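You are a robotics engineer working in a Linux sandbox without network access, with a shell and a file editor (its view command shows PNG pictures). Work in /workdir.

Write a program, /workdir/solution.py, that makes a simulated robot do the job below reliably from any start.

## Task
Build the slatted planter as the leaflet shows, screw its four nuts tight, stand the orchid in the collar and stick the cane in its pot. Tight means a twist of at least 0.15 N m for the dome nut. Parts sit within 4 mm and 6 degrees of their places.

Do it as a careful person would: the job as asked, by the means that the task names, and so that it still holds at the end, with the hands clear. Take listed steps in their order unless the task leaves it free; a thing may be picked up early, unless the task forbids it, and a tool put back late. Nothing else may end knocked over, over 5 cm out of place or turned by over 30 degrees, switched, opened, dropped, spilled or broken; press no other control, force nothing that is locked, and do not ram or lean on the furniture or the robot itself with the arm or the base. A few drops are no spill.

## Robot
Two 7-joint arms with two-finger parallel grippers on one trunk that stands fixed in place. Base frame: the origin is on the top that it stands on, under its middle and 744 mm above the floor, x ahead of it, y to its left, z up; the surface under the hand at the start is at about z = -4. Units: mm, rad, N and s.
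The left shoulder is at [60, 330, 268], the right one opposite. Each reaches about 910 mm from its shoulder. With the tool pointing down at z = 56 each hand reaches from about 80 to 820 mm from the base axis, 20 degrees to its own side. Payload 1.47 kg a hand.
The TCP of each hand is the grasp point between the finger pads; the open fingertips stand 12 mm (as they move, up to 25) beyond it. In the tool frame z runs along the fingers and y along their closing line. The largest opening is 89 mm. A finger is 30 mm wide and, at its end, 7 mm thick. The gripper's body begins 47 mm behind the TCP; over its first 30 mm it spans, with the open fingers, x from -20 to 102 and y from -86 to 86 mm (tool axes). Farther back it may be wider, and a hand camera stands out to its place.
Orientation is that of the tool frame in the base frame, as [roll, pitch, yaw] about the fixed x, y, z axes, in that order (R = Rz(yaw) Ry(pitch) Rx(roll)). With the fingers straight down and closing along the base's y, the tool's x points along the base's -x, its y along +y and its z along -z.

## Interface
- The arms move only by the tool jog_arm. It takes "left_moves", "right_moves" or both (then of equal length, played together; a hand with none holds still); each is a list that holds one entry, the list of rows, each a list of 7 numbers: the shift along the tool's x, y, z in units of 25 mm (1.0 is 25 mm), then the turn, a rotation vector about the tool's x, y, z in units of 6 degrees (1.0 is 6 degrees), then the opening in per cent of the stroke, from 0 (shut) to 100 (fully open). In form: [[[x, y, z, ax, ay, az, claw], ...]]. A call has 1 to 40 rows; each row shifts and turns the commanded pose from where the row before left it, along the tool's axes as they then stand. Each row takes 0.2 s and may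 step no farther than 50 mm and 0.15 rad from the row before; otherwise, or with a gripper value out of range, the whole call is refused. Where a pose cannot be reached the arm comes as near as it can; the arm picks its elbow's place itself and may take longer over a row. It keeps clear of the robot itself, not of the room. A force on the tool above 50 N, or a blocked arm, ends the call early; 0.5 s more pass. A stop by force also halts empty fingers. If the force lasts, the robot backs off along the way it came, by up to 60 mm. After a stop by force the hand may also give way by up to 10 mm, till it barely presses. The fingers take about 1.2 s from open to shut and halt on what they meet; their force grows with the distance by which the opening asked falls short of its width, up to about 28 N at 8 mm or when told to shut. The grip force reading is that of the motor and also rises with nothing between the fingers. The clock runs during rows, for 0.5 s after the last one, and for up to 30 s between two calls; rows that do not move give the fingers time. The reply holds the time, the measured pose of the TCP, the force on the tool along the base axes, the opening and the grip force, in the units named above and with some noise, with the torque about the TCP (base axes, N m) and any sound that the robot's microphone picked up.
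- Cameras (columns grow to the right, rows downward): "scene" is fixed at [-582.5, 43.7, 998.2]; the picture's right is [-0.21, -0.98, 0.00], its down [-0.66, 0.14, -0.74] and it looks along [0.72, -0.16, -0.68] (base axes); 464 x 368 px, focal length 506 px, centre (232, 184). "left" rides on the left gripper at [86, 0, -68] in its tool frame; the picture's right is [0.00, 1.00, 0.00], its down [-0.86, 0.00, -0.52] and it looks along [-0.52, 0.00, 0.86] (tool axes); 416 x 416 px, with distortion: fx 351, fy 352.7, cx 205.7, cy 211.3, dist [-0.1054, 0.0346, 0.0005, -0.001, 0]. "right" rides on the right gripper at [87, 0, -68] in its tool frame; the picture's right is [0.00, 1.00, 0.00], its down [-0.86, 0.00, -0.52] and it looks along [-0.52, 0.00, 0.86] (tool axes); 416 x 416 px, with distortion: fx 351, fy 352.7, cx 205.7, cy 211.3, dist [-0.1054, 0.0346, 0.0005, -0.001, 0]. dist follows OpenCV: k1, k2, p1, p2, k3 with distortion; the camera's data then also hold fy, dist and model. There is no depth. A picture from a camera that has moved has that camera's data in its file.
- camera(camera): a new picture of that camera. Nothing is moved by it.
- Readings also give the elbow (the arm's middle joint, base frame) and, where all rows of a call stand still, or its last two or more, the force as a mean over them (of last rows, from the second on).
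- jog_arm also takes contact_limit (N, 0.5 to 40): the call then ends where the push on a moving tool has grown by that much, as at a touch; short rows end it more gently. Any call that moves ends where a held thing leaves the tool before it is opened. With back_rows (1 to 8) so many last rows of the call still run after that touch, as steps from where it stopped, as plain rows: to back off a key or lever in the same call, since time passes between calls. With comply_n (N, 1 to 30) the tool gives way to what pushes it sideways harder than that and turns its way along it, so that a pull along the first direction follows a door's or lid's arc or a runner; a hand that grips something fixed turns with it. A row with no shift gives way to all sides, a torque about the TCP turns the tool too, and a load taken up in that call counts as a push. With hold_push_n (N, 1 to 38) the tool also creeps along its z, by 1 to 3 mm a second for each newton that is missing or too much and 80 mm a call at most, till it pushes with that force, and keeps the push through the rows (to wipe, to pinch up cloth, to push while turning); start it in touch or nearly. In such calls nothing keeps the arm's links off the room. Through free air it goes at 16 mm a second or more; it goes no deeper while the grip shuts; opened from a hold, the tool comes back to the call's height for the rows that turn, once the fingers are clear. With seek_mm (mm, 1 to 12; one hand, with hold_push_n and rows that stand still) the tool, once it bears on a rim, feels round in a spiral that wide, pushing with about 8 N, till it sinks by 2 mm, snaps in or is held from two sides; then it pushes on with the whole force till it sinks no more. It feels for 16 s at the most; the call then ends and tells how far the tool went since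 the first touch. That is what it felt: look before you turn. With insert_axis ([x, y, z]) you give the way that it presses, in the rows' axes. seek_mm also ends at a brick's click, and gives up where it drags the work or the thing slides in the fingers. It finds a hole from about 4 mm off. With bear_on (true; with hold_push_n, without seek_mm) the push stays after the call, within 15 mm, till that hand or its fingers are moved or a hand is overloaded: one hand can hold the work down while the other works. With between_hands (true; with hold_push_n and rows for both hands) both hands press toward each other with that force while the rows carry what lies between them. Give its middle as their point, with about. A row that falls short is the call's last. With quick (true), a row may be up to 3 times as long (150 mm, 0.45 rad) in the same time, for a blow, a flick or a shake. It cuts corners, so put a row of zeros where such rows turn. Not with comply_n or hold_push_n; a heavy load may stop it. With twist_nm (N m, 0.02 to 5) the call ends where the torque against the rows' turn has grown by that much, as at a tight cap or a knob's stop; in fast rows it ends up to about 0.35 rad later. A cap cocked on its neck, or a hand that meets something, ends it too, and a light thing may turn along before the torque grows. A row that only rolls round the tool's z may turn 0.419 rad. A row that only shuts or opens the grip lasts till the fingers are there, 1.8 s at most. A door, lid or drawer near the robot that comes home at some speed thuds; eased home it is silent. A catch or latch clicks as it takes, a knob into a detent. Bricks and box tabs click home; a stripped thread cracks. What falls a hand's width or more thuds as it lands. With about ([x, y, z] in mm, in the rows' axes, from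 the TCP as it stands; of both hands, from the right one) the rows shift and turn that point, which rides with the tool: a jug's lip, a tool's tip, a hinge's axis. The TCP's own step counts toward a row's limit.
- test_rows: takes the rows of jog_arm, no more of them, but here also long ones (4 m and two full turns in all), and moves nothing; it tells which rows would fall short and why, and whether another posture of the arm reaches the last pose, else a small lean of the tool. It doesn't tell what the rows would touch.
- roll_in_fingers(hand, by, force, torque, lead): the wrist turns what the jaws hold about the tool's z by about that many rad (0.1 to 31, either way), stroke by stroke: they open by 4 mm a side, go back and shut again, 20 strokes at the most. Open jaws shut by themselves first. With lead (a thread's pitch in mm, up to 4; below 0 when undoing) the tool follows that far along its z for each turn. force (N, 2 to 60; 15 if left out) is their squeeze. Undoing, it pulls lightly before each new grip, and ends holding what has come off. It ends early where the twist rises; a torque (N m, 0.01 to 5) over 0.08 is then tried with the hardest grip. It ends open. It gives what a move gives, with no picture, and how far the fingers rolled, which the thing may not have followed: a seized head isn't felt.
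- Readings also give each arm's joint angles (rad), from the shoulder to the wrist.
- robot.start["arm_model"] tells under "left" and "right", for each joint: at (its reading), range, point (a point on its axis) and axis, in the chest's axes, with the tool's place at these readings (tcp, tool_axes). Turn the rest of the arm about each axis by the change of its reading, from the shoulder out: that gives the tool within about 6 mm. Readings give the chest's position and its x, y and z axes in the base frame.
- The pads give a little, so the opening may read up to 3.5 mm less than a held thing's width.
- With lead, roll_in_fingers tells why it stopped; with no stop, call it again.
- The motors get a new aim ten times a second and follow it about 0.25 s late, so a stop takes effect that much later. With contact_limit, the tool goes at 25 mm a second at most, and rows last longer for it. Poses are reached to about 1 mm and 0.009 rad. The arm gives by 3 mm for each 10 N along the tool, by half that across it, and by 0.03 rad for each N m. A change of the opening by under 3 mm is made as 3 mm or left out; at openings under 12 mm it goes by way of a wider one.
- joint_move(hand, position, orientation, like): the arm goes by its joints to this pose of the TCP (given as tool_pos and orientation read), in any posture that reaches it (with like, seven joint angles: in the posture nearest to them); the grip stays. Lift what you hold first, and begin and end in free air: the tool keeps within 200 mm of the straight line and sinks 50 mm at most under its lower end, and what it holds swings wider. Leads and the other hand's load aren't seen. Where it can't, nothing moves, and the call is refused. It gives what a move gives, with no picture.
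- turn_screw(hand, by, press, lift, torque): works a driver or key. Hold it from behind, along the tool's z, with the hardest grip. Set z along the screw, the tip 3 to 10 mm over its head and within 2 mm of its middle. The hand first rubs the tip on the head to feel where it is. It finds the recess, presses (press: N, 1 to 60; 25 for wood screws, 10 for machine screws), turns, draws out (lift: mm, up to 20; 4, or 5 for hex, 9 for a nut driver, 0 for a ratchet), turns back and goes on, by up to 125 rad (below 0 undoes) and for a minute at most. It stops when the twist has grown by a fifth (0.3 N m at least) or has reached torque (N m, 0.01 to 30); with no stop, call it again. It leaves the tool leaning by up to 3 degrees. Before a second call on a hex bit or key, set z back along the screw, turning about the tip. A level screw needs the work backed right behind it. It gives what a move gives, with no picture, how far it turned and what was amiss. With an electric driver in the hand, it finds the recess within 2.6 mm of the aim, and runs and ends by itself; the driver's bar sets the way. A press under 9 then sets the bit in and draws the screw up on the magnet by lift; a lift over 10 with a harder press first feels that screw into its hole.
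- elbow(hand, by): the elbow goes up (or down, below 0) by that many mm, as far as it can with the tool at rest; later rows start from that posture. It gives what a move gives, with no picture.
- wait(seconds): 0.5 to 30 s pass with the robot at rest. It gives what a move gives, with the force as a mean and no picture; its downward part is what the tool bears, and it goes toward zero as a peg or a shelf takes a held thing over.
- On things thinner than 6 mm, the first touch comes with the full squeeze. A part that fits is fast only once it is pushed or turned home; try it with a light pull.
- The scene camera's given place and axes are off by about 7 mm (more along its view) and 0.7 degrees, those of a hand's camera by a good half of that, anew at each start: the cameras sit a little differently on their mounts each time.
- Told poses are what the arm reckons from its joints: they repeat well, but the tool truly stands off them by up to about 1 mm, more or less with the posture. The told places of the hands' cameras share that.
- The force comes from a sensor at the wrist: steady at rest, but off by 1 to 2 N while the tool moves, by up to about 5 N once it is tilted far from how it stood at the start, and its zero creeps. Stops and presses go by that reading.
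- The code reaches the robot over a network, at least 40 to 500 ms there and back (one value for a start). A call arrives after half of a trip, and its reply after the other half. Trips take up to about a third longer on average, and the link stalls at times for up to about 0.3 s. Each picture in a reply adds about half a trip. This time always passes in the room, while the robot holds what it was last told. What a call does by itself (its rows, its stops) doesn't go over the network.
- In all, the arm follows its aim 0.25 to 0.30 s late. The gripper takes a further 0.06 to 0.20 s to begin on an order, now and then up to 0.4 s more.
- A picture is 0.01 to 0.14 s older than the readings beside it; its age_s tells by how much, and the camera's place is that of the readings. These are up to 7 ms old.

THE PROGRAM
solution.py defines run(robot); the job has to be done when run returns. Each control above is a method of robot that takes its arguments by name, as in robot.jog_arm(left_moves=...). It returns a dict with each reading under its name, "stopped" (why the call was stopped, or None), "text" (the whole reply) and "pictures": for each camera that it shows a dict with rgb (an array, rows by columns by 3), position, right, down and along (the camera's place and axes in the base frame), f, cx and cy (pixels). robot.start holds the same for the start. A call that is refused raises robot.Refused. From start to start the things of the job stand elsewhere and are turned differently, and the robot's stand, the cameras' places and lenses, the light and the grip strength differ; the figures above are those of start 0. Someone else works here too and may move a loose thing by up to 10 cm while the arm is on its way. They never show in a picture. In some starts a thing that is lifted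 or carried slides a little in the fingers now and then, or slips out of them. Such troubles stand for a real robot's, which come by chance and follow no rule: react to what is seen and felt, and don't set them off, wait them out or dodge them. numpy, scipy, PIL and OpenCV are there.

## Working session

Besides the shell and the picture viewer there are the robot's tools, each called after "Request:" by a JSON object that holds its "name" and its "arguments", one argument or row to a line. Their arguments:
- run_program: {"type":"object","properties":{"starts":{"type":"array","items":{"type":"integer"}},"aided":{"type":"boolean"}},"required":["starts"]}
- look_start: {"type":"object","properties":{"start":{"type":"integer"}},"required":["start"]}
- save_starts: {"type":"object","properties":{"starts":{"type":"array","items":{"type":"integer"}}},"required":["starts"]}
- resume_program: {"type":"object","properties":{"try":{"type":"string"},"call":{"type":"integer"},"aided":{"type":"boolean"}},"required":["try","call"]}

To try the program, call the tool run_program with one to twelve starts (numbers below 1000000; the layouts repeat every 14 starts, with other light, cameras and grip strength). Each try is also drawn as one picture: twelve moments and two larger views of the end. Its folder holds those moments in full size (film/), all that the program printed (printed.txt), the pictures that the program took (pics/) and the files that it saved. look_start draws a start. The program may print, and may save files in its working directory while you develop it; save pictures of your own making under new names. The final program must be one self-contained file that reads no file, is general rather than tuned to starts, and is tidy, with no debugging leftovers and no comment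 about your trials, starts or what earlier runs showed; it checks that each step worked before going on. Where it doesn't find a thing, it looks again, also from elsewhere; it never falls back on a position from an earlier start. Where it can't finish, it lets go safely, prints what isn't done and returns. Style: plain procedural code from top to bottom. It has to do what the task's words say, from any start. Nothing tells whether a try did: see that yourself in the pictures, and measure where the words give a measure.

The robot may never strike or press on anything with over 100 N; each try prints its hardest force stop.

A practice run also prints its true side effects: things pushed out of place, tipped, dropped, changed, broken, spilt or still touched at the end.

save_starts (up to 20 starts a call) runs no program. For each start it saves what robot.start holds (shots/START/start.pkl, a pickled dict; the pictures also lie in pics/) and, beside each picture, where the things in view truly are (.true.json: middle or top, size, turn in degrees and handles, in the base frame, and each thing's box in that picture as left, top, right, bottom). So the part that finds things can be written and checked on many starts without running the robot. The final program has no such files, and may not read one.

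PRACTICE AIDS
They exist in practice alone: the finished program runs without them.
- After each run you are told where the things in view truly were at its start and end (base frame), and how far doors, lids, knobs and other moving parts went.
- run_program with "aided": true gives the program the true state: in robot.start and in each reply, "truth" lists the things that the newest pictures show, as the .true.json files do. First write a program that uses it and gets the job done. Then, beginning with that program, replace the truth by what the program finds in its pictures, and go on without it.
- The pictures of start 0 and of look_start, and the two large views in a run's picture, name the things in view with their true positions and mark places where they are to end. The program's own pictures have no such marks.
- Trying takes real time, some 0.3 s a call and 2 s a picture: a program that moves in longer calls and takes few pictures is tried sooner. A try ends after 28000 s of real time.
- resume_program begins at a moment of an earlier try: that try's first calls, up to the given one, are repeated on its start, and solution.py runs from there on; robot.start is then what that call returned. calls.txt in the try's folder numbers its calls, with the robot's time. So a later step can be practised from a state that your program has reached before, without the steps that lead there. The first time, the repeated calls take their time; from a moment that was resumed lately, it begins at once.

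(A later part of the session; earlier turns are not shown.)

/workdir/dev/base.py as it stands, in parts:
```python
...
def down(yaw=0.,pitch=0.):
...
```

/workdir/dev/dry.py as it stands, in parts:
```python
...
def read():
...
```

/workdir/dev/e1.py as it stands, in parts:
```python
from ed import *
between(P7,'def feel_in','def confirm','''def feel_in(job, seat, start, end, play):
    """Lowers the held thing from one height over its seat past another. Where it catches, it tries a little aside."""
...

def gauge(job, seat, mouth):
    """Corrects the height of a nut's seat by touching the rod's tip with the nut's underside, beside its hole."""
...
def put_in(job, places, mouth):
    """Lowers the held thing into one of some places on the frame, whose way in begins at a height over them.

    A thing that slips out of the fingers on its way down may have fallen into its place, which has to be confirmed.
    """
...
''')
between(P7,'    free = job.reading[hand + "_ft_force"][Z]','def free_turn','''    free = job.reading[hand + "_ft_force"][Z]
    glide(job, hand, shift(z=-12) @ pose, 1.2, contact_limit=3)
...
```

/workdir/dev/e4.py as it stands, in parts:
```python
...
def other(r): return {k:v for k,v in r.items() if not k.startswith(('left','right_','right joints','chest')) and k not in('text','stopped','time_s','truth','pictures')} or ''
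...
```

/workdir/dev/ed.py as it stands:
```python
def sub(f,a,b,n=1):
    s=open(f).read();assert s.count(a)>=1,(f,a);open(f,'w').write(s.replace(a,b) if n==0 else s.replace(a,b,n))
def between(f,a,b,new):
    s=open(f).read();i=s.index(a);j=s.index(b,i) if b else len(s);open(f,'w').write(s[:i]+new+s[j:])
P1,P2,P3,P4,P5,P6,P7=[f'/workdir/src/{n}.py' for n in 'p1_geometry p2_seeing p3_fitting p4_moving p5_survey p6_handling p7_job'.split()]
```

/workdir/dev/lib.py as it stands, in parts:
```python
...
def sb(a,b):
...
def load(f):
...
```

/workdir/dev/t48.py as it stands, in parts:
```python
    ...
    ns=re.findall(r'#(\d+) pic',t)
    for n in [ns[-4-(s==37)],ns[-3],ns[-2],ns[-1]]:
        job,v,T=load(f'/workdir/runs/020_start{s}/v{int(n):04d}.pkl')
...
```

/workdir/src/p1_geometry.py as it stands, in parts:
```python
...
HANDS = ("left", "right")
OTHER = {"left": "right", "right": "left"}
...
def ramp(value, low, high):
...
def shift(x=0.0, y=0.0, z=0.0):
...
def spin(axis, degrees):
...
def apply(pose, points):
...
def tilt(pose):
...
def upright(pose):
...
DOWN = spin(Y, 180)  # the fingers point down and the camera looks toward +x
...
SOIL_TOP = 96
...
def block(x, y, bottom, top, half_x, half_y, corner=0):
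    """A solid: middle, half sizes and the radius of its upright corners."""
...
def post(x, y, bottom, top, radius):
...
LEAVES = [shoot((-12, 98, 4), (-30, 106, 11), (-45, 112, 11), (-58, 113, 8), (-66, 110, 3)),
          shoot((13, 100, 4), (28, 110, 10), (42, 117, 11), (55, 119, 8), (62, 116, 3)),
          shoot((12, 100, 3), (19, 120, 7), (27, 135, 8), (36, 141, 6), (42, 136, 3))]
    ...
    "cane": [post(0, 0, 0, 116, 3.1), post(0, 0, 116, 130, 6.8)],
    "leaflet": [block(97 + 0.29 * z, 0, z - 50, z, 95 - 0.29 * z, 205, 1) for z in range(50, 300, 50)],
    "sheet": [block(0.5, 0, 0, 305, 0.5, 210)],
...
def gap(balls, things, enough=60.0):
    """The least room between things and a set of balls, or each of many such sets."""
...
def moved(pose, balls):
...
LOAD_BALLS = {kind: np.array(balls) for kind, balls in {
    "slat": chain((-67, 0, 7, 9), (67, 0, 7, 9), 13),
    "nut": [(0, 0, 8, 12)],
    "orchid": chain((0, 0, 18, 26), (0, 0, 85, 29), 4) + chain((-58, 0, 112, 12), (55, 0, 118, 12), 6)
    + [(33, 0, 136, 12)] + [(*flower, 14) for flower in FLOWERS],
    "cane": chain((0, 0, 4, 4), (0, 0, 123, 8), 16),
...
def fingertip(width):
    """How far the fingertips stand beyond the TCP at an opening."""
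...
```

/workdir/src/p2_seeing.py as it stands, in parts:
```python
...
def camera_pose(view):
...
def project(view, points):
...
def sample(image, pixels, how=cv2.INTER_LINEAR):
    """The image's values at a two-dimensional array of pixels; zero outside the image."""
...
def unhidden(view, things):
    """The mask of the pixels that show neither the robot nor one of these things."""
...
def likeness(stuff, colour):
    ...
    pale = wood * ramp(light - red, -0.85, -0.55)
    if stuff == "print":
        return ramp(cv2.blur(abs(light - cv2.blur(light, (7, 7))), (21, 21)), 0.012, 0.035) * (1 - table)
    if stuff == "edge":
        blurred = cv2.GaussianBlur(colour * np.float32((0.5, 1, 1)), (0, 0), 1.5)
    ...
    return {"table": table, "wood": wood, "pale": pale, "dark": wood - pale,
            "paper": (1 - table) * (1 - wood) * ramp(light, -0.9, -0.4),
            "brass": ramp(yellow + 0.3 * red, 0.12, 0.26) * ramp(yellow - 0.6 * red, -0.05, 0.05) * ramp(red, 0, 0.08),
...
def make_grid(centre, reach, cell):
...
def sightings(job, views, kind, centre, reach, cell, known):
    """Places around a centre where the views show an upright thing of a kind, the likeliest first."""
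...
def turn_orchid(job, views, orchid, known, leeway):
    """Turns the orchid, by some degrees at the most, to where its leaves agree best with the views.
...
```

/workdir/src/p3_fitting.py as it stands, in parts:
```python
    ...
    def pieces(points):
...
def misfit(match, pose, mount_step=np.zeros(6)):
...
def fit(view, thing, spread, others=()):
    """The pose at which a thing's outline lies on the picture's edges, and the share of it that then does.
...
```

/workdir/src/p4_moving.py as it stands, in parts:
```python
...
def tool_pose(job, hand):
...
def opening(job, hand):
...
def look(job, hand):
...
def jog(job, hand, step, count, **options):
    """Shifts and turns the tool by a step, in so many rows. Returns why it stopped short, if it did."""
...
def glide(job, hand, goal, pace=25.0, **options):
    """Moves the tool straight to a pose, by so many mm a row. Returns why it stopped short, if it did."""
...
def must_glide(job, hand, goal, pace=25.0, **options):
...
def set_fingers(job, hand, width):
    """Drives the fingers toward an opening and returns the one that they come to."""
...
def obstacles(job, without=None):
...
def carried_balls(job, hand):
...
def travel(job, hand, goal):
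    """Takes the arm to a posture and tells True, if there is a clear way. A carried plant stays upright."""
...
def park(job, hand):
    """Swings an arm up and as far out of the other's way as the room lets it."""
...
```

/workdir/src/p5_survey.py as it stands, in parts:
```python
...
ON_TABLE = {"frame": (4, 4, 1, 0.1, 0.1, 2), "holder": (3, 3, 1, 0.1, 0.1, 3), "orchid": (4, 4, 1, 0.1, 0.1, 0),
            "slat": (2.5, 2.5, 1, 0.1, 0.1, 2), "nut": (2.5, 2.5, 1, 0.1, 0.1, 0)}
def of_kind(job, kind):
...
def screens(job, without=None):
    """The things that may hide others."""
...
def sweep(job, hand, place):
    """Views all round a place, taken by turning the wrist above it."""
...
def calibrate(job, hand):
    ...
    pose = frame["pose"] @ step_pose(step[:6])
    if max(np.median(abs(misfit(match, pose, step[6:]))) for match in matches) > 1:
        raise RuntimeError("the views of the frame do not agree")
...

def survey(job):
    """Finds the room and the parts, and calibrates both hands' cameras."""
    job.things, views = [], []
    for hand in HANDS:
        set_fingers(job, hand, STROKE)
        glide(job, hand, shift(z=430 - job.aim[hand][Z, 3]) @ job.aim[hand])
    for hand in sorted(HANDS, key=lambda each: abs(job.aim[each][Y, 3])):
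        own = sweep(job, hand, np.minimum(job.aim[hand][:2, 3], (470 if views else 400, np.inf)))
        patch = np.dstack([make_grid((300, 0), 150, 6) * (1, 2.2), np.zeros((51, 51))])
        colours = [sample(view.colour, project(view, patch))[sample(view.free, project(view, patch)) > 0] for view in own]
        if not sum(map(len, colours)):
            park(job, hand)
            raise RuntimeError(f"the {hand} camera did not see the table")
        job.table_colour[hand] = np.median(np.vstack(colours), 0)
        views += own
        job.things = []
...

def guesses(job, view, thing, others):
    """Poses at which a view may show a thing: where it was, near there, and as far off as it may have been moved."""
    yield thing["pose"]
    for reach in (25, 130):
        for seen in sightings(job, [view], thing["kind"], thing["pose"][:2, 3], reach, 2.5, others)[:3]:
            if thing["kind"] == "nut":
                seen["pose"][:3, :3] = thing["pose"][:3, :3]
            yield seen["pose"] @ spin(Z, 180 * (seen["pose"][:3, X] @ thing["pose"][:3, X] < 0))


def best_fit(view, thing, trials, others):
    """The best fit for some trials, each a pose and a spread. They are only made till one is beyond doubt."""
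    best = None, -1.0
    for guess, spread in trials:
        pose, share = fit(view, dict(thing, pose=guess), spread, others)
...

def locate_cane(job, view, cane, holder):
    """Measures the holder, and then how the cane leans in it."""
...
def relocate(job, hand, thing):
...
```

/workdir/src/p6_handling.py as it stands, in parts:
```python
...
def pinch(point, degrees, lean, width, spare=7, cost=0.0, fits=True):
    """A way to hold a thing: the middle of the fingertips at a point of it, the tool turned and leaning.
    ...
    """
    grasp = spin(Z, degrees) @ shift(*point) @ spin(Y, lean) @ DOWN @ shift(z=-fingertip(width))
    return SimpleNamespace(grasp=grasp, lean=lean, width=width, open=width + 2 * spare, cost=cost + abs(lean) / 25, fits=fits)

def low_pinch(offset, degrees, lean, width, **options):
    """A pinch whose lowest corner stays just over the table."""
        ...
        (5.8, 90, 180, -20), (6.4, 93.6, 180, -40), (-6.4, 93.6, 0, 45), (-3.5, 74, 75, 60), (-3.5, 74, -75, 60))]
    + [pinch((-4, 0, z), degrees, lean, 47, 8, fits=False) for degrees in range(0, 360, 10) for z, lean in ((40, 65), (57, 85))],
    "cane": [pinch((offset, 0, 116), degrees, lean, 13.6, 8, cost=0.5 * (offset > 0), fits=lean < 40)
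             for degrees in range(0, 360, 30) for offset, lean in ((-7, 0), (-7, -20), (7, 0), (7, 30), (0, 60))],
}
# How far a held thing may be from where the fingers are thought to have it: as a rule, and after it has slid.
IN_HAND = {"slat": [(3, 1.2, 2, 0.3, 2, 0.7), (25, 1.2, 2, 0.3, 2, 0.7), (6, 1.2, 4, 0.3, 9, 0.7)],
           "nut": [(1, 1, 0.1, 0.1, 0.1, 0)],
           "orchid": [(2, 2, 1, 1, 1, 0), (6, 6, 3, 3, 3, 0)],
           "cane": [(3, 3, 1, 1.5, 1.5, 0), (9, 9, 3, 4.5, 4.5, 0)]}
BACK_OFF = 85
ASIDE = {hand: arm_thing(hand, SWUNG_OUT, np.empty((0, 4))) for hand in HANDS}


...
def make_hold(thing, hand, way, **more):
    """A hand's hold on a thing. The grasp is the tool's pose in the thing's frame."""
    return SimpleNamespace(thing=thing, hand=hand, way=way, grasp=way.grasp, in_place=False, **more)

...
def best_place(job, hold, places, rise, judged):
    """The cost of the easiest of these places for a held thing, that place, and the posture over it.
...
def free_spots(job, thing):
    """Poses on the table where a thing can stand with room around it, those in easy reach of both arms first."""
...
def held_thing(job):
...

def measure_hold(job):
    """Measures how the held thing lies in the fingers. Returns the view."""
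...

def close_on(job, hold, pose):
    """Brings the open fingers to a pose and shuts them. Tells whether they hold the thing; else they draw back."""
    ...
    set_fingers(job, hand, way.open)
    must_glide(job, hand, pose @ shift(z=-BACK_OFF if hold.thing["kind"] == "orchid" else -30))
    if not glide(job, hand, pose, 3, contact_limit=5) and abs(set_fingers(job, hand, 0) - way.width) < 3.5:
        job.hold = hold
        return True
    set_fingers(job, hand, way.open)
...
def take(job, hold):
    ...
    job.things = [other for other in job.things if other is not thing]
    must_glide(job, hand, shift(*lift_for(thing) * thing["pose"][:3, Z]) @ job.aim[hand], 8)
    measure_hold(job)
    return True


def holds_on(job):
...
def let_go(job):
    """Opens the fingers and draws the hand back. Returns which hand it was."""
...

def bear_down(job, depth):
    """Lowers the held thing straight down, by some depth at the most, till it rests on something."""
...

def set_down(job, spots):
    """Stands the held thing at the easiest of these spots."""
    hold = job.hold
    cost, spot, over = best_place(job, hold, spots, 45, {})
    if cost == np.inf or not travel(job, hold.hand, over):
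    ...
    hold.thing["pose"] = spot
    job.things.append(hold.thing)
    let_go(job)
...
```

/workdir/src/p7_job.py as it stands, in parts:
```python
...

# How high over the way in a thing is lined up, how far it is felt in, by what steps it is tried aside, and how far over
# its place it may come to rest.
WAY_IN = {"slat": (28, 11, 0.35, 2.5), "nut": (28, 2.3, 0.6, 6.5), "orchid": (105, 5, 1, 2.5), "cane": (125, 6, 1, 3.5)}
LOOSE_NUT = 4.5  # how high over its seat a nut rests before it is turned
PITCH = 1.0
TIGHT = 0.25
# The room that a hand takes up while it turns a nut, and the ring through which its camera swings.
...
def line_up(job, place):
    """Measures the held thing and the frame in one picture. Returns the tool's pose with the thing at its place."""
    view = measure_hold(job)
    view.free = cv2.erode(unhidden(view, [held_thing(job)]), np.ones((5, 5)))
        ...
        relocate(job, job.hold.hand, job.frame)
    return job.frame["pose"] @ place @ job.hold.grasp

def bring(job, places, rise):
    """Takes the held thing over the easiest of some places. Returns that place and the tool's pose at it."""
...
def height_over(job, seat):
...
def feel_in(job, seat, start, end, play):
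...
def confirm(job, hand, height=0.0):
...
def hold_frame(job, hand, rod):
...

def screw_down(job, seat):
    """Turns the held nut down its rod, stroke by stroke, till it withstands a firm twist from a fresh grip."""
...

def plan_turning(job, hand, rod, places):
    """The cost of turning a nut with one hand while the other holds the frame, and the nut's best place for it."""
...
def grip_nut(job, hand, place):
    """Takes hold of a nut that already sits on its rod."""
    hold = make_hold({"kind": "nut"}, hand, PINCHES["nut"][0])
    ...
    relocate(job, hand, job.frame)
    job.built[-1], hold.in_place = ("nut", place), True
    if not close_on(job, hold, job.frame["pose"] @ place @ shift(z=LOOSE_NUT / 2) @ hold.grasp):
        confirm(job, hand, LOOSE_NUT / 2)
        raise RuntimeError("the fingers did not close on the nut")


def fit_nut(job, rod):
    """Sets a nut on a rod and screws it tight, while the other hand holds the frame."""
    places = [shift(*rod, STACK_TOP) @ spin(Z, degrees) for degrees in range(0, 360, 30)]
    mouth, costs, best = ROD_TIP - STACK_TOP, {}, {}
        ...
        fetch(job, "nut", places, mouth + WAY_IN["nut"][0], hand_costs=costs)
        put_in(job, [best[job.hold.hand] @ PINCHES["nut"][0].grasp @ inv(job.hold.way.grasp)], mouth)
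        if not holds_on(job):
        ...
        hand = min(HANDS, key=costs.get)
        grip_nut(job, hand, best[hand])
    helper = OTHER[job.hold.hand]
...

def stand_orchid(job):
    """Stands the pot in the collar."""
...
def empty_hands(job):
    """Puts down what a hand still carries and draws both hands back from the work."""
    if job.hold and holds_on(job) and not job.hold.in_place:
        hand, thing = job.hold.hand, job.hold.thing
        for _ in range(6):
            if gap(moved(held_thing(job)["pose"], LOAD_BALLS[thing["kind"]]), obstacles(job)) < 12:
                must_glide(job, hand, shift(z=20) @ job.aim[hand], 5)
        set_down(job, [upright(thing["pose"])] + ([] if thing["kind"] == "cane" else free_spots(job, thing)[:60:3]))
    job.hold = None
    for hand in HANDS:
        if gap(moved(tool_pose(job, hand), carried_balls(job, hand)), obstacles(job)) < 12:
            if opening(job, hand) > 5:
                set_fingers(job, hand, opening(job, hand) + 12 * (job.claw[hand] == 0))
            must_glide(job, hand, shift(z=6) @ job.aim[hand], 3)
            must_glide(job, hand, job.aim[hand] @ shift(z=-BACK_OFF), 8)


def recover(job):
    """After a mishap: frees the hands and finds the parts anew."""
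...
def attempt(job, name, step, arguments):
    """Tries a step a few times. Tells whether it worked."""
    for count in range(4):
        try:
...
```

```bash
cd /workdir; cp -r src src_bak5; cat > dev/e2.py <<'E'
from ed import *
# ---- p1
sub(P1,'''    "leaflet": [block(97''','''    "pivot": [post(0, 0, 0, 0.1, 0.1)],
    "leaflet": [block(97''')
# ---- p2
sub(P2,'''    if stuff == "print":
        return ramp(cv2.blur(abs(light - cv2.blur(light, (7, 7))), (21, 21)), 0.012, 0.035) * (1 - table)
''','''    other = 1 - table * ramp(light, 0.4, 0.25)
    if stuff == "print":
        return ramp(cv2.blur(abs(light - cv2.blur(light, (7, 7))), (21, 21)), 0.012, 0.035) * other
''')
sub(P2,'"paper": (1 - table) * (1 - wood)','"paper": other * (1 - wood)')
# ---- p5
sub(P5,'if max(np.median(abs(misfit(match, pose, step[6:]))) for match in matches) > 1:','if np.median([np.median(abs(misfit(match, pose, step[6:]))) for match in matches]) > 1:')
sub(P5,'''    job.things, views = [], []
    for hand in HANDS:
        set_fingers''','''    views, places = [], {hand: job.robot.start[hand + "_tool_pos"][:2] for hand in HANDS}
    for hand in HANDS:
        set_fingers''')
sub(P5,'''    for hand in sorted(HANDS, key=lambda each: abs(job.aim[each][Y, 3])):
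        own = sweep(job, hand, np.minimum(job.aim[hand][:2, 3], (470 if views else 400, np.inf)))
        patch = np.dstack([make_grid((300, 0), 150, 6) * (1, 2.2), np.zeros((51, 51))])
        colours = [sample(view.colour, project(view, patch))[sample(view.free, project(view, patch)) > 0] for view in own]
        if not sum(map(len, colours)):
            park(job, hand)
            raise RuntimeError(f"the {hand} camera did not see the table")
        job.table_colour[hand] = np.median(np.vstack(colours), 0)
''','''    for hand in sorted(HANDS, key=lambda each: abs(places[each][Y])):
        own = sweep(job, hand, np.minimum(places[hand], (470 if views else 400, np.inf)))
        colours = [colour for view in own for colour in colours_ahead(view)]
        if not colours:
            park(job, hand)
            raise RuntimeError(f"the {hand} camera did not see the table")
        job.table_colour[hand] = np.median(colours, 0)
''')
sub(P5,'''def survey(job):''','''def colours_ahead(view):
    """The colours that a view shows on the table ahead of the robot."""
    pixels = project(view, np.dstack([make_grid((300, 0), 150, 6) * (1, 2.2), np.zeros((51, 51))]))
    return sample(view.colour, pixels)[sample(view.free, pixels) > 0]


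def survey(job):''')
between(P5,'def best_fit(','def locate_cane','''def best_fit(view, thing, trials, others, enough):
    """The best fit for some trials, each a pose and a spread. They are only made till one fits well enough."""
    best = None, -1.0
    for guess, spread in trials:
        pose, share = fit(view, dict(thing, pose=guess), spread, others)
        if share > best[1] + 0.03:
            best = pose, share
        if share > enough:
            break
    return best


def locate(job, view, thing):
    """Measures a thing on the table anew, also if it has been moved. Tells whether the view shows it."""
    kind = thing["kind"]
    if kind == "cane":
        return any(locate_cane(job, view, thing, holder) for holder in of_kind(job, "holder"))
    if job.hold:
        view.free = cv2.erode(unhidden(view, [held_thing(job)]), np.ones((5, 5)))
    others = [other for other in screens(job, thing) if other["kind"] != "cane"]
    trials = ((guess, np.multiply(ON_TABLE[kind], scale))
              for guess in guesses(job, view, thing, others) for scale in (0.3, 1))
    pose, share = best_fit(view, thing, trials, others, 0.9 if kind == "slat" else 0.78)
    if share < 0.6:
        return False
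    thing["pose"] = upright(pose)
    if kind == "orchid":
        turn_orchid(job, [view], thing, others, 24)
    return True


''')
sub(P5,'''    trials = ((guess, np.multiply(ON_TABLE[kind], scale))
              for guess in guesses(job, view, thing, others) for scale in (0.3, 1))
    pose, share = best_fit(view, thing, trials, others, 0.9 if kind == "slat" else 0.78)
''','''    pose, share = best_fit(view, thing, guesses(job, view, thing, others), others, 0.9 if kind == "slat" else 0.78)
''')
between(P5,'def guesses(','def best_fit','''def guesses(job, view, thing, others):
    """Poses, with their spreads, at which a view may show a thing: where it was, near there, and farther off."""
    spread = np.array(ON_TABLE[thing["kind"]])
    if thing is job.frame:
        yield thing["pose"], spread / 4
    yield thing["pose"], spread
    for reach in (25, 130):
        for seen in sightings(job, [view], thing["kind"], thing["pose"][:2, 3], reach, 2.5, others)[:3]:
            if thing["kind"] == "nut":
                seen["pose"][:3, :3] = thing["pose"][:3, :3]
            yield seen["pose"] @ spin(Z, 180 * (seen["pose"][:3, X] @ thing["pose"][:3, X] < 0)), spread


''')
# ---- p6
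between(P6,'    grasp = spin(Z, degrees) @ shift(*point)','def low_pinch','''    pivot = spin(Z, degrees) @ shift(*point)
    return SimpleNamespace(pivot=pivot, grasp=pivot @ spin(Y, lean) @ DOWN @ shift(z=-fingertip(width)), width=width,
                           open=width + 2 * spare, cost=cost + abs(lean) / 25, fits=fits)


''')
between(P6,'    + [pinch((-4, 0, z), degrees','BACK_OFF = 85','''    + [pinch((-4, 0, z), degrees, lean, 47, 8, fits=False)
       for degrees in range(0, 360, 10) for z, lean in ((40, 65), (57, 85))],
    "cane": [pinch((offset, 0, 116), degrees, lean, 13.6, 8, cost=0.5 * (offset > 0) + 2 * (lean > 0), fits=lean < 40)
             for degrees in range(0, 360, 30)
             for offset, lean in ((-7, 0), (-7, -20), (-4, -40), (7, 0), (7, 30), (0, 60))],
}
# How far a held thing may have shifted and turned about the fingertips: as a rule, and after it has slid.
IN_HAND = {"slat": [(3, 1.2, 2, 0.3, 2, 0.7), (25, 1.2, 2, 0.3, 2, 0.7), (6, 1.2, 4, 0.3, 9, 0.7)],
           "nut": [(1, 1, 0.1, 0.1, 0.1, 0)],
           "orchid": [(2, 2, 1, 1, 1, 0), (5, 3, 3, 3, 7, 0)],
           "cane": [(2, 0.7, 1, 1.2, 2.5, 0), (3, 0.7, 4, 1.2, 9, 0)]}
''')
sub(P6,'in_place=False, **more)','in_place=False, **more)')
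between(P6,'def measure_hold(job):','def close_on','''def measure_hold(job, view):
    """Measures how the held thing lies in the fingers. Tells whether the view shows it there."""
    hold, thing = job.hold, held_thing(job)
    pivot = {"kind": "pivot", "pose": thing["pose"] @ hold.way.pivot, "parts": [(thing["kind"], inv(hold.way.pivot))]}
    trials = [(pivot["pose"], spread) for spread in IN_HAND[thing["kind"]]]
    pose, share = best_fit(view, pivot, trials, [job.frame], 0.92)
    if share > 0.55:
        hold.grasp = hold.way.pivot @ inv(pose) @ tool_pose(job, hold.hand)
    return share > 0.55


def check_hold(job):
    """Makes sure of the held thing by eye, or by touch where the fingers may hide it. Returns the view."""
    view, kind = look(job, job.hold.hand), job.hold.thing["kind"]
    if not holds_on(job) or not (measure_hold(job, view) or kind == "nut"):
        raise RuntimeError(f"the {kind} does not show in the fingers")
    return view


def upward_force(job, hand):
    return job.reading[hand + "_ft_force"][Z]


''')
sub(P6,'''job.aim[hand], 8)
    measure_hold(job)
''','''job.aim[hand], 8)
    hold.hanging = upward_force(job, hand)
    check_hold(job)
''')
sub(P6,'''        job.hold = hold
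        return True''','''        job.hold, hold.hanging = hold, free
        return True''')
sub(P6,'''else -30))
    if not glide''','''else -30))
    free = upward_force(job, hand)
    if not glide''')
between(P6,'def bear_down(job, depth):','def set_down','''def support(job):
    """The force with which the held thing rests on something; it is below zero where it pulls something along."""
    return upward_force(job, job.hold.hand) - job.hold.hanging


def bear_down(job, depth, force=3):
    """Lowers the held thing straight down, by some depth at the most, till it rests on something."""
    hand = job.hold.hand
    end = shift(z=-depth) @ job.aim[hand]
    if depth > 10:
        glide(job, hand, shift(z=8) @ end, 4, contact_limit=force + 1)
    glide(job, hand, end, 1.2, contact_limit=force)


def draw_out(job, height):
    """Levels the held thing and lifts it by some height, bit by bit. Tells whether it came free.

    Where the frame comes along, it is set back and the fingers let the thing settle.
    """
    hold, lifted = job.hold, 0
    for _ in range(3):
        measure_hold(job, look(job, hold.hand))
        while holds_on(job) and lifted < height and support(job) > -1.2:
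            before = job.aim[hold.hand]
            glide(job, hold.hand, shift(z=12) @ upright(held_thing(job)["pose"]) @ hold.grasp, 4)
            lifted += 12
        if not holds_on(job) or support(job) > -1.2:
            return holds_on(job)
    return False


''')
between(P6,'    hold, lifted = job.hold, 0','def set_down','''    hold, setbacks = job.hold, 0
    measure_hold(job, look(job, hold.hand))
    while height > 0 and setbacks < 2 and holds_on(job):
        before = job.aim[hold.hand]
        glide(job, hold.hand, shift(z=12) @ upright(held_thing(job)["pose"]) @ hold.grasp, 4)
        if support(job) > -1.2:
            height -= 12
        else:
            setbacks += 1
            glide(job, hold.hand, before, 2)
            set_fingers(job, hold.hand, hold.way.open)
            set_fingers(job, hold.hand, 0)
            measure_hold(job, look(job, hold.hand))
    return height <= 0 and holds_on(job)


''')
# ---- p7
between(P7,'# How high over the way in','LOOSE_NUT','''# How high over the way in a thing is lined up, how far it is felt in, by what steps it is tried aside,
# and how far over its place it may come to rest.
WAY_IN = {"slat": (28, 4.5, 0.35, 4.5), "nut": (28, 2.3, 0.6, 6.5),
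          "orchid": (105, 5, 1, 3), "cane": (125, 6, 1, 4)}
''')
sub(P7,'TIGHT = 0.25','TIGHT = 0.22')
between(P7,'    view = measure_hold(job)','    return job.frame["pose"] @ place @ job.hold.grasp','''    if not locate(job, check_hold(job), job.frame):
        relocate(job, job.hold.hand, job.frame)
''')
between(P7,'def feel_in(','def gauge','''def slide_in(job, seat, start, end):
    """Lowers the held thing gently from one height over its seat past another. Tells whether nothing caught it."""
    hold = job.hold
    if glide(job, hold.hand, shift(z=start) @ seat, 5, contact_limit=4):
        return False
    glide(job, hold.hand, shift(z=end - 2) @ seat, 1.2, contact_limit=2.5)
    return holds_on(job) and height_over(job, seat) < end and (support(job) < 1.2 or hold.thing["kind"] == "nut")


''')
between(P7,'    A thing that slips out of the fingers on its way down','def confirm','''    A thing that slips out of the fingers on its way down, or cannot be drawn back, may be in its place as well.
    Returns the tool's pose at the place.
    """
    hold, kind = job.hold, job.hold.thing["kind"]
    rise, entry, play, rest = WAY_IN[kind]
    place, seat = bring(job, places, mouth + rise)
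    hold.hanging = upward_force(job, hold.hand)
    if rise > 50:
        must_glide(job, hold.hand, shift(z=mouth + rise) @ seat, 10)
        glide(job, hold.hand, shift(z=mouth + 20) @ seat, 5, contact_limit=4)
    for attempt in range(10):
        if attempt or kind == "cane":
            seat = line_up(job, place)
        if kind == "nut":
            seat = gauge(job, seat, mouth)
        aside = shift(*apply(spin(Z, 137.5 * attempt), (play * np.sqrt(attempt), 0, 0)))
        if slide_in(job, aside @ seat, mouth + 4, mouth - entry):
            bear_down(job, height_over(job, seat) + 3, 5 if kind == "slat" else 3)
            hold.in_place = -5 < height_over(job, seat) < rest
        if hold.in_place or not draw_out(job, mouth + 10 - height_over(job, seat)):
            hold.in_place = True
            job.built.append((kind, place))
            return seat
    raise RuntimeError(f"the {kind} does not go into its place")


''')
between(P7,'    free = job.reading[hand + "_ft_force"][Z]','def free_turn','''    free = upward_force(job, hand)
    glide(job, hand, shift(z=-12) @ pose, 1.2, contact_limit=3)
    jog(job, hand, np.zeros(6), 6, hold_push_n=12, bear_on=True, insert_axis=(-pose[Z, :3]).tolist())
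    if upward_force(job, hand) - free < 6:
        raise RuntimeError("the fingers do not bear on the frame")


def withdraw(job, hand):
    """Lifts empty fingers off what they may press on, and draws them back."""
    glide(job, hand, shift(z=15 if opening(job, hand) < 5 else 6) @ job.aim[hand], 4)
    job.aim[hand] = tool_pose(job, hand)
    must_glide(job, hand, job.aim[hand] @ shift(z=-BACK_OFF), 12)


''')
between(P7,'def screw_down(','def plan_turning','''def tighten(job, hand, unloaded):
    """Twists the held nut in small steps. Tells whether it withstands a firm twist."""
    for _ in range(min(free_turn(job, hand, 1), 60) // 3):
        twist(job, hand, 3, 1.6)
        if job.reading[hand + "_moment"][Z] - unloaded > TIGHT:
            return True
    return False


def screw_down(job, seat):
    """Turns the held nut down its rod, stroke by stroke, and tightens it from a fresh grip."""
    hand, turned = job.hold.hand, 0
    while turned < 12 * 360:
        ahead = free_turn(job, hand, 1)
        turned += max(ahead, 50)
        advance = min(PITCH * ahead / 360, height_over(job, seat) + 1)
        snug = twist(job, hand, ahead, 20, advance, twist_nm=0.1)
        set_fingers(job, hand, job.hold.way.open)
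        twist(job, hand, -min(free_turn(job, hand, -1), 60 if snug else 360), 23)
        unloaded = job.reading[hand + "_moment"][Z]
        if set_fingers(job, hand, 0) < 15:
            break
        if snug and tighten(job, hand, unloaded):
            return
    raise RuntimeError("the nut does not get tight")


''')
between(P7,'''    job.built[-1], hold.in_place = ("nut", place), True''','def fit_nut','''    job.built[-1], hold.in_place = ("nut", place), True
    seat = job.frame["pose"] @ place @ hold.grasp
    if not close_on(job, hold, shift(z=LOOSE_NUT / 2) @ seat):
        confirm(job, hand, LOOSE_NUT / 2)
        raise RuntimeError("the fingers did not close on the nut")
    return seat


''')
sub(P7,'"""Takes hold of a nut that already sits on its rod."""','"""Takes hold of a nut that already sits on its rod. Returns the tool\'s pose with the nut screwed down."""')
sub(P7,'        put_in(job, [best[','        seat = put_in(job, [best[')
between(P7,'        grip_nut(job, hand, best[hand])','def stand_orchid','''        seat = grip_nut(job, hand, best[hand])
    hold_frame(job, OTHER[job.hold.hand], rod)
    screw_down(job, seat)
    withdraw(job, OTHER[let_go(job)])


''')
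between(P7,'    if job.hold and holds_on(job) and not job.hold.in_place:','def recover','''    if job.hold and holds_on(job) and not job.hold.in_place:
        thing, pose = job.hold.thing, held_thing(job)["pose"]
        raised = [moved(shift(z=height) @ pose, LOAD_BALLS[thing["kind"]]) for height in range(0, 130, 10)]
        if draw_out(job, 10 * np.argmax(gap(np.array(raised), obstacles(job)) > 12)):
            spots = [] if thing["kind"] == "cane" else free_spots(job, thing)[:60:3]
            set_down(job, [upright(thing["pose"]), *spots])
    job.hold = None
    for hand in HANDS:
        if gap(moved(tool_pose(job, hand), carried_balls(job, hand)), obstacles(job)) < 12:
            if opening(job, hand) > 5:
                set_fingers(job, hand, opening(job, hand) + 12 * (job.claw[hand] == 0))
            withdraw(job, hand)


''')
E
cd dev && python3 e2.py && cd .. && python3 dev/build.py final && grep -n "\.lean\|measure_hold\|feel_in" src/*.py dev/dry.py; cat dev/dry.py | head -80
```

```text
1769 lines
src/p6_handling.py:128:def measure_hold(job, view):
src/p6_handling.py:142:    if not holds_on(job) or not (measure_hold(job, view) or kind == "nut"):
src/p6_handling.py:220:    measure_hold(job, look(job, hold.hand))
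src/p6_handling.py:231:            measure_hold(job, look(job, hold.hand))
dev/dry.py:29:    S.grip=hold.way.width;S.log.append('%s%.1f/%d'%(hold.hand[0],hold.cost,hold.way.lean) if hold.cost>3 else hold.hand[0]);return _take(job,hold)
dev/dry.py:34:G.update(jog=jog_,set_fingers=fingers_,take=take_,relocate=lambda *a:True,measure_hold=lambda *a:True,line_up=line_,screw_down=screw_,best_press=bp_,
# offline kinematic dry run: python3 dry.py LAYOUT[:seed] ...
import lib,traceback
from lib import *
G=vars(lib)
L=pickle.load(open('layouts.pkl','rb'))
class Ref(Exception): pass
S=SimpleNamespace()
def read():
    r={'stopped':None}
    for h in HANDS:
        p=posture_pose(h,S.q[h]);r[h+'_tool_pos']=p[:3,3];r[h+'_orientation']=Rotation.from_matrix(p[:3,:3]).as_euler('xyz')
        r[h+'_joint angles']=S.q[h];r[h+'_width']=S.w[h];S.f+=7;r[h+'_ft_force']=[0,0,S.f]
    return r
class Bot:
    Refused=Ref
    def joint_move(s,hand,like,**k): S.q[hand]=np.array(like);S.moves+=1;return read()
def jog_(job,hand,step,count,**o):
    n=int(norm(step[:3])/15+norm(step[3:])/.2)+1;q=S.q[hand].copy();W=np.array([1,1,1,300,300,300])
    for i in list(range(1,n+1))+[n,n]:
        g=job.aim[hand]@step_pose(step*i/n);p=posture_pose(hand,q)
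        J=np.array([step_between(p,posture_pose(hand,q+e*1e-4))*W/1e-4 for e in np.eye(7)]).T;e=step_between(p,g)*W
        q=np.clip(q+J.T@np.linalg.solve(J@J.T+25*np.eye(6),e),JOINT_LOW,JOINT_HIGH)
    if norm(e)>3: S.log.append('q%s'%q);return 'the arm fell short'
    S.q[hand]=q;job.aim[hand]=job.aim[hand]@step_pose(step);job.reading=read()
def fingers_(job,hand,w):
    S.w[hand]=w if w or job.hold and job.hold.hand!=hand else S.grip;job.reading=read();return S.w[hand]
_take=take
def take_(job,hold):
    S.grip=hold.way.width;S.log.append('%s%.1f/%d'%(hold.hand[0],hold.cost,hold.way.lean) if hold.cost>3 else hold.hand[0]);return _take(job,hold)
def line_(job,place,*a): S.seat=job.frame['pose']@place@job.hold.grasp;return S.seat
_bp=best_press
def screw_(job,*a): S.log.append('t%d p%.1f'%(sum(free_turn(job,job.hold.hand,w) for w in(-1,1)),S.pc))
def bp_(*a): r=_bp(*a);S.pc=r[0];return r
G.update(jog=jog_,set_fingers=fingers_,take=take_,relocate=lambda *a:True,measure_hold=lambda *a:True,line_up=line_,screw_down=screw_,best_press=bp_,
  bear_down=lambda job,d:G['must_glide'](job,job.hold.hand,shift(z=2.5-d)@job.aim[job.hold.hand]),take_stock=lambda *a,**k:None,confirm=lambda *a,**k:True)
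for a in sys.argv[1:]:
    s,*seed=map(int,a.split(':'));things,st=pickle.loads(pickle.dumps(L[s]))
    if s==4:
        for t in things:
            if t['kind'] in('cane','holder'): t['pose'][:2,3]=(874,201)
        P=[t for t in things if t.get('pale')];min(P,key=lambda t:t['score'])['pale']=False
    if seed:
        rng=np.random.default_rng(seed[0]*100+s)
        for t in rng.permutation([t for t in things if t['kind'] in('slat','nut','orchid','frame','holder')]):
            for _ in range(20):
                p=shift(*rng.uniform(-70,70,2))@t['pose']@spin(Z,rng.uniform(-180,180))
                B=LOAD_BALLS.get(t['kind'],np.array([(x,y,20,20.) for x in(-1,0,1) for y in(-1,0,1)])*([56,56,1,1] if t['kind']=='frame' else [15,15,1,1]))
                if gap(moved(p,B),[u for u in things if u is not t and u['kind']!='cane']+[dict(kind='trunk',pose=shift())])>15:
                    t['pose']=p
                    if t['kind']=='holder': [u for u in things if u['kind']=='cane'][0]['pose'][:2,3]=p[:2,3]
                    break
    S.q={h:np.array(st[h+'_joint angles']) for h in HANDS};S.w=dict.fromkeys(HANDS,88.8);S.f=0;S.moves=0
    bot=Bot();bot.start=read();job=begin(bot);job.things=things;job.frame=of_kind(job,'frame')[0];job.built=job.frame['parts']
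    out=[];T0=time.time()
    for name,step,args in list_steps()[1:]:
        S.log=[];t0=time.time();m=S.moves
        try: step(job,*args)
        except RuntimeError as e: pickle.dump({k:v for k,v in vars(job).items() if k!='robot'},open(f'/tmp/fail{s}.pkl','wb'));S.tb=sys.exc_info()[2];out.append('FAIL %s: %s %s'%(name,e,S.log));break
        out.append(('' if 'slat' in name else '| ')+'>'.join(S.log))
    print(a,' '.join(out),'total %.0fs'%(time.time()-T0),flush=True)
```

```bash
cd /workdir; cat > dev/e3.py <<'E'
from ed import *
sub(P6,'''    """Makes sure of the held thing by eye, or by touch where the fingers may hide it. Returns the view."""''','''    """Makes sure of the held thing by touch and, unless it is hard to see, by eye. Returns the view."""''')
sub(P6,'or kind == "nut"):','or kind in ("nut", "cane")):')
between(P6,'    cost, spot, over = best_place(job, hold, spots, 45, {})','    job.things.append(hold.thing)','''    cost, spot, over = best_place(job, hold, [shift(z=4) @ spot for spot in spots], 41, {})
    if cost == np.inf or not travel(job, hold.hand, over):
        raise RuntimeError(f"there is no room to set the {hold.thing['kind']} down")
    bear_down(job, 48)
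    hold.thing["pose"] = shift(z=-4) @ spot
''')
sub(P7,'''        return False
    glide(job, hold.hand, shift(z=end - 2)''','''        return False
    hold.hanging = upward_force(job, hold.hand)
    glide(job, hold.hand, shift(z=end - 2)''')
sub(P7,'''    hold.hanging = upward_force(job, hold.hand)
    if rise > 50:''','''    if rise > 50:''')
sub(P7,'for count in range(4):','for count in range(5):')
sub('/workdir/dev/dry.py','hold.way.lean','tilt(hold.way.grasp@DOWN)')
sub('/workdir/dev/dry.py','measure_hold=lambda *a:True','check_hold=lambda *a:True,support=lambda j:0')
sub('/workdir/dev/dry.py','lambda job,d:','lambda job,d,f=0:')
E
cd dev && python3 e3.py; sed -i 's/for n in \[ns\[-4-(s==37)\],ns\[-3\],ns\[-2\],ns\[-1\]\]:/for n in ns[-4:]:/' t48.py; python3 t48.py
```

```text
(no output)
```

View /workdir/dev/v.png

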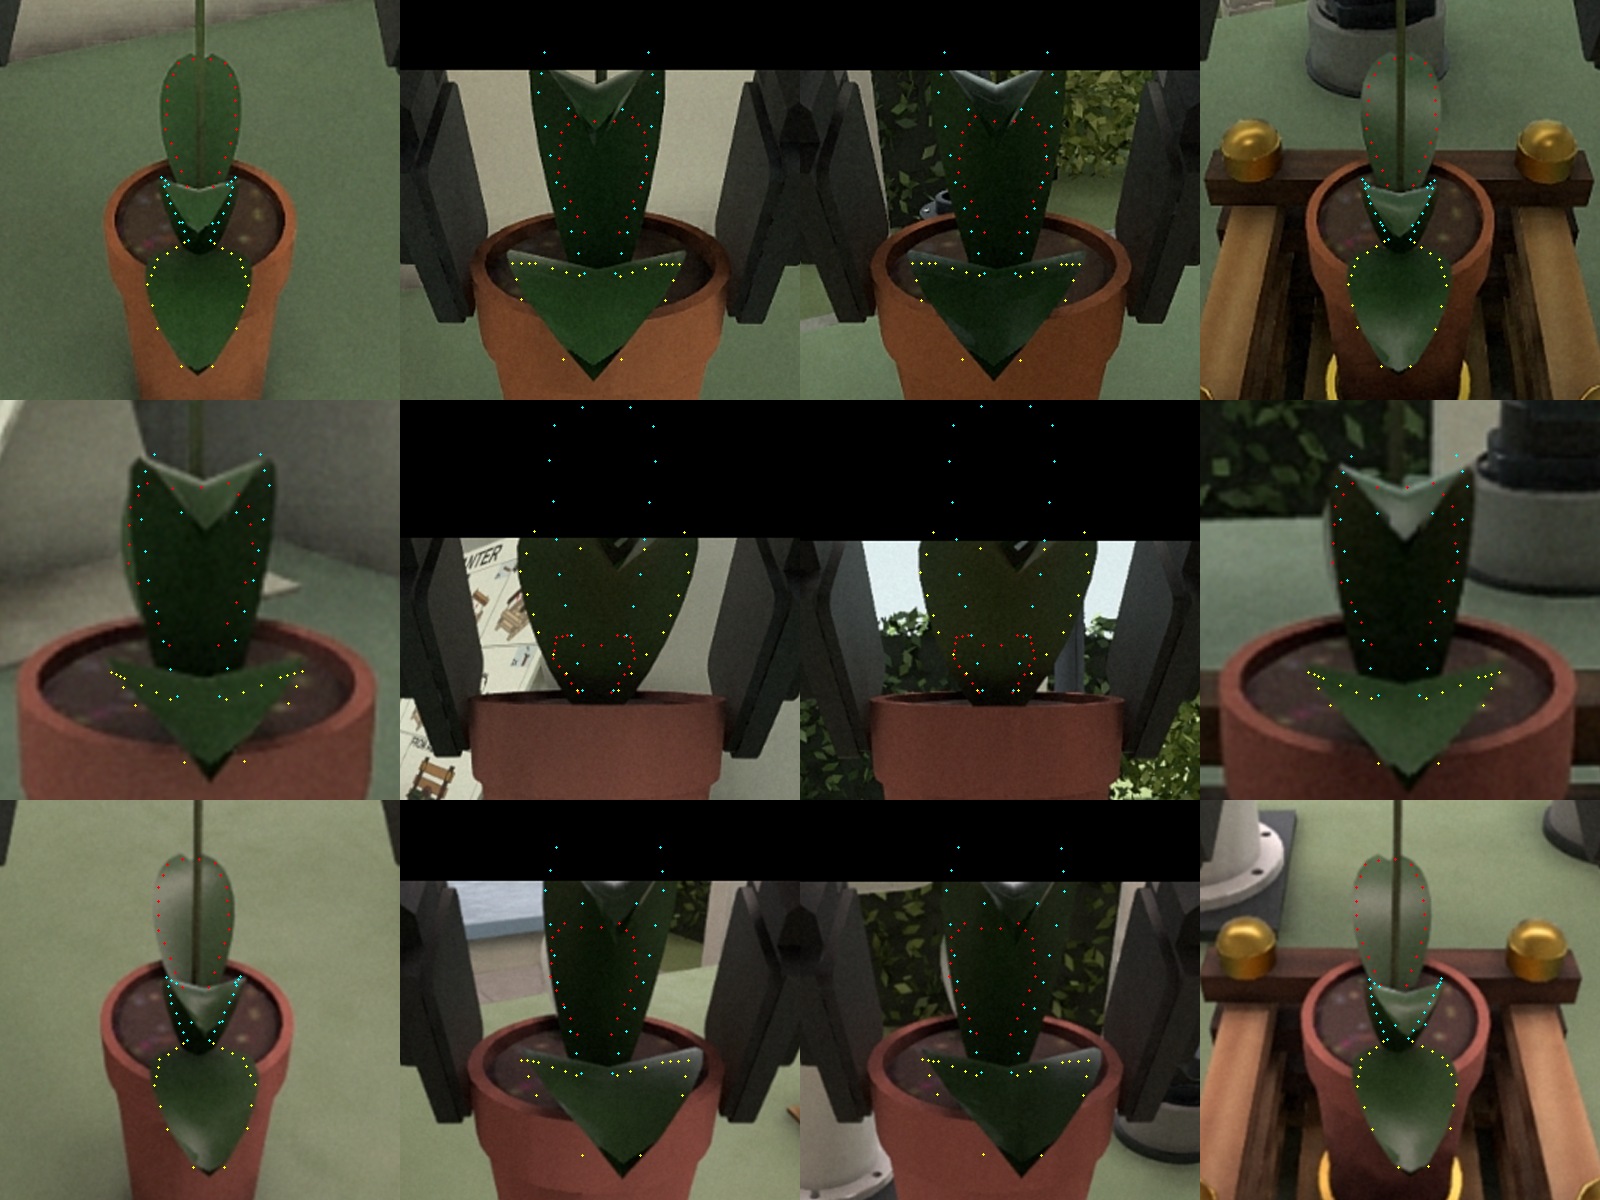

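```bash
cd /workdir/dev; cat > e4.py <<'E'
from ed import *
sub(P3,'''    if kind == "nut":
        toward''','''    if kind == "orchid" and abs(eye[Y]) < 0.3 * norm(eye - (0, 0, SOIL_TOP)):
        edges += [pieces(leaf[leaf[:, 2] > 5][:, (0, 2, 1)] * (1, side, 1)) for leaf in LEAVES for side in (-1, 1)]
    if kind == "nut":
        toward''')
E
python3 e4.py; cat > t49.py <<'E'
from lib import *
import re
for d in sorted(glob.glob('/workdir/runs/020_start*')):
    t=open(d+'/printed.txt').read()
    for n in re.findall(r'#(\d+) pic\n(?:  (?:fit frame|sight).*\n)*  fit orchid',t):
        job,v,T=load(f'{d}/v{int(n):04d}.pkl')
        r=pickle.load(open(f'{d}/v{int(n):04d}.pkl','rb'))
        o=[t for t in T if t['kind']=='orchid']
        if not o: print(d[-2:],n,'no truth');continue
        c=held_thing(job) if job.hold and job.hold.thing['kind']=='orchid' else o[0]
        out=[]
        for e in (-6,0,6):
            p,sh=fit(v,dict(c,pose=c['pose']@spin(Z,e)),(2,2,1,1,1,4),[job.frame])
            out.append('%5.1f %.2f'%(sb(o[0]['pose'],p)[5],sh))
        print(d[-2:],n,'held' if job.hold else 'free','prior %.1f'%sb(o[0]['pose'],c['pose'])[5],out,apply(inv(c['pose']),camera_pose(v)[:3,3]).round())
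E
python3 t49.py
```

```text
26 542 free prior -0.0 [' -1.7 0.86', ' -1.8 0.84', ' -1.6 0.85'] [-122.    1.  354.]
26 646 free prior -0.0 ['  0.0 0.83', '  0.1 0.82', '  0.1 0.82'] [138.   2. 228.]
26 651 held prior 0.0 [' -4.7 0.77', ' -3.2 0.71', '  7.2 0.75'] [108.   2. 149.]
26 654 held prior 0.2 [' -5.5 0.77', ' -4.3 0.75', '  8.8 0.75'] [109.   1. 149.]
26 662 free prior 0.0 ['  0.3 0.79', '  0.5 0.80', '  0.7 0.79'] [136.   2. 232.]
27 355 free prior 0.0 [' -6.0 0.00', '  0.0 0.00', '  6.0 0.00'] [-130.  340.  342.]
27 395 free prior 0.0 [' -6.0 0.00', '  0.0 0.00', '  6.0 0.00'] [-501. -311.  368.]
29 393 free prior -0.0 [' -6.0 0.00', ' -0.0 0.00', '  6.0 0.00'] [ 476. -505.  449.]
29 498 free prior -0.0 [' -6.0 0.00', ' -0.0 0.00', '  6.0 0.00'] [ 473. -505.  449.]
29 662 free prior -0.0 [' -6.0 0.71', '  0.0 0.71', '  6.0 0.70'] [ 116. -919.  355.]
31 290 free prior 0.0 [' -6.0 1.00', ' -0.0 1.00', '  6.0 1.00'] [927. 337. 351.]
31 407 free prior 0.0 [' -6.0 0.75', ' -0.0 0.75', '  6.0 0.76'] [815. 581. 352.]
31 515 free prior 0.0 [' -6.0 0.84', ' -0.0 0.87', '  6.0 0.84'] [733. 437. 351.]
32 466 free prior -0.0 [' -6.0 0.00', ' -0.0 0.00', '  6.0 0.00'] [-890.  113.  347.]
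32 669 free prior -0.0 [' -5.5 0.90', ' -0.2 0.89', '  5.6 0.89'] [-104.   56.  197.]
32 674 held prior -1.0 [' -3.0 0.74', ' -2.9 0.75', '  5.0 0.79'] [-40.  21. 162.]
32 687 free prior 0.0 [' -1.3 0.80', ' -0.6 0.82', ' -0.1 0.79'] [138.  -5. 226.]
32 692 held prior -1.0 [' -8.9 0.70', '  0.1 0.67', '  4.3 0.69'] [110.  -2. 148.]
32 695 held prior -2.8 ['-13.6 0.69', ' -2.2 0.69', '  0.9 0.72'] [110.  -1. 150.]
32 703 free prior -0.0 ['  0.3 0.79', '  0.4 0.77', '  0.5 0.77'] [137.  -9. 230.]
35 613 free prior 0.0 [' -0.3 0.81', ' -0.4 0.82', '  0.2 0.81'] [137.  -7. 226.]
35 618 held prior -1.0 ['-11.5 0.75', ' -0.9 0.76', '  0.3 0.75'] [106.  -3. 146.]
35 621 held prior -1.0 ['-11.6 0.66', ' -1.5 0.63', ' -1.3 0.62'] [106.  -3. 148.]
35 629 free prior 0.0 [' -0.7 0.74', ' -0.6 0.73', ' -0.3 0.73'] [132.  -9. 228.]
36 342 free prior 0.0 [' -6.0 0.00', '  0.0 0.00', '  6.0 0.00'] [ 199. -612.  347.]
36 401 free prior 0.0 [' -6.0 0.00', '  0.0 0.00', '  6.0 0.00'] [ 199. -612.  347.]
36 474 free prior 0.0 [' -6.0 0.84', ' -0.0 0.83', '  6.0 0.84'] [ -50. -861.  347.]
37 318 free prior 0.0 [' -6.0 0.00', '  0.0 0.00', '  6.0 0.00'] [-253. -437.  345.]
37 399 free prior 0.0 [' -6.0 0.00', '  0.0 0.00', '  6.0 0.00'] [-251. -435.  345.]
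37 438 free prior 0.0 [' -6.0 0.00', '  0.0 0.00', '  6.0 0.00'] [-251. -436.  346.]
37 524 free prior 0.0 [' -6.0 0.00', '  0.0 0.00', '  6.0 0.00'] [-251. -435.  346.]
37 823 free prior 0.0 [' -0.9 0.79', '  1.2 0.81', '  1.8 0.82'] [168.  -5. 169.]
37 828 held prior -0.9 ['-13.0 0.65', ' -2.3 0.64', '  4.9 0.64'] [115.  -2. 105.]
37 831 held prior -0.0 [' -7.8 0.69', '  4.2 0.67', '  7.2 0.70'] [115.  -3. 106.]
37 839 free prior 0.0 ['  0.3 0.83', '  0.3 0.84', '  0.4 0.84'] [167.  -3. 172.]
39 350 free prior -0.0 [' -6.0 0.00', ' -0.0 0.00', '  6.0 0.00'] [  95. -200.  350.]
39 401 free prior -0.0 [' -6.0 0.00', ' -0.0 0.00', '  6.0 0.00'] [  95. -201.  349.]
39 453 free prior -0.0 [' -6.0 0.57', ' -0.0 0.60', '  6.0 0.59'] [ 288. -899.  353.]
39 681 free prior -0.0 [' -6.0 0.64', ' -0.0 0.64', '  6.0 0.64'] [ 294. -894.  353.]
39 782 free prior -0.0 [' -6.0 0.71', '  0.0 0.69', '  6.0 0.70'] [ 265. -943.  352.]
39 863 free prior -0.0 [' -0.5 0.80', ' -0.4 0.80', '  0.8 0.78'] [144.   1. 222.]
39 868 held prior -1.0 [' -5.6 0.69', ' -1.1 0.68', '  6.3 0.68'] [115.   4. 144.]
39 871 held prior -0.7 [' -6.3 0.65', ' -1.2 0.65', '  6.9 0.65'] [115.   3. 144.]
39 879 free prior 0.0 ['  0.1 0.78', '  0.3 0.76', '  0.4 0.78'] [142.   4. 225.]
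```

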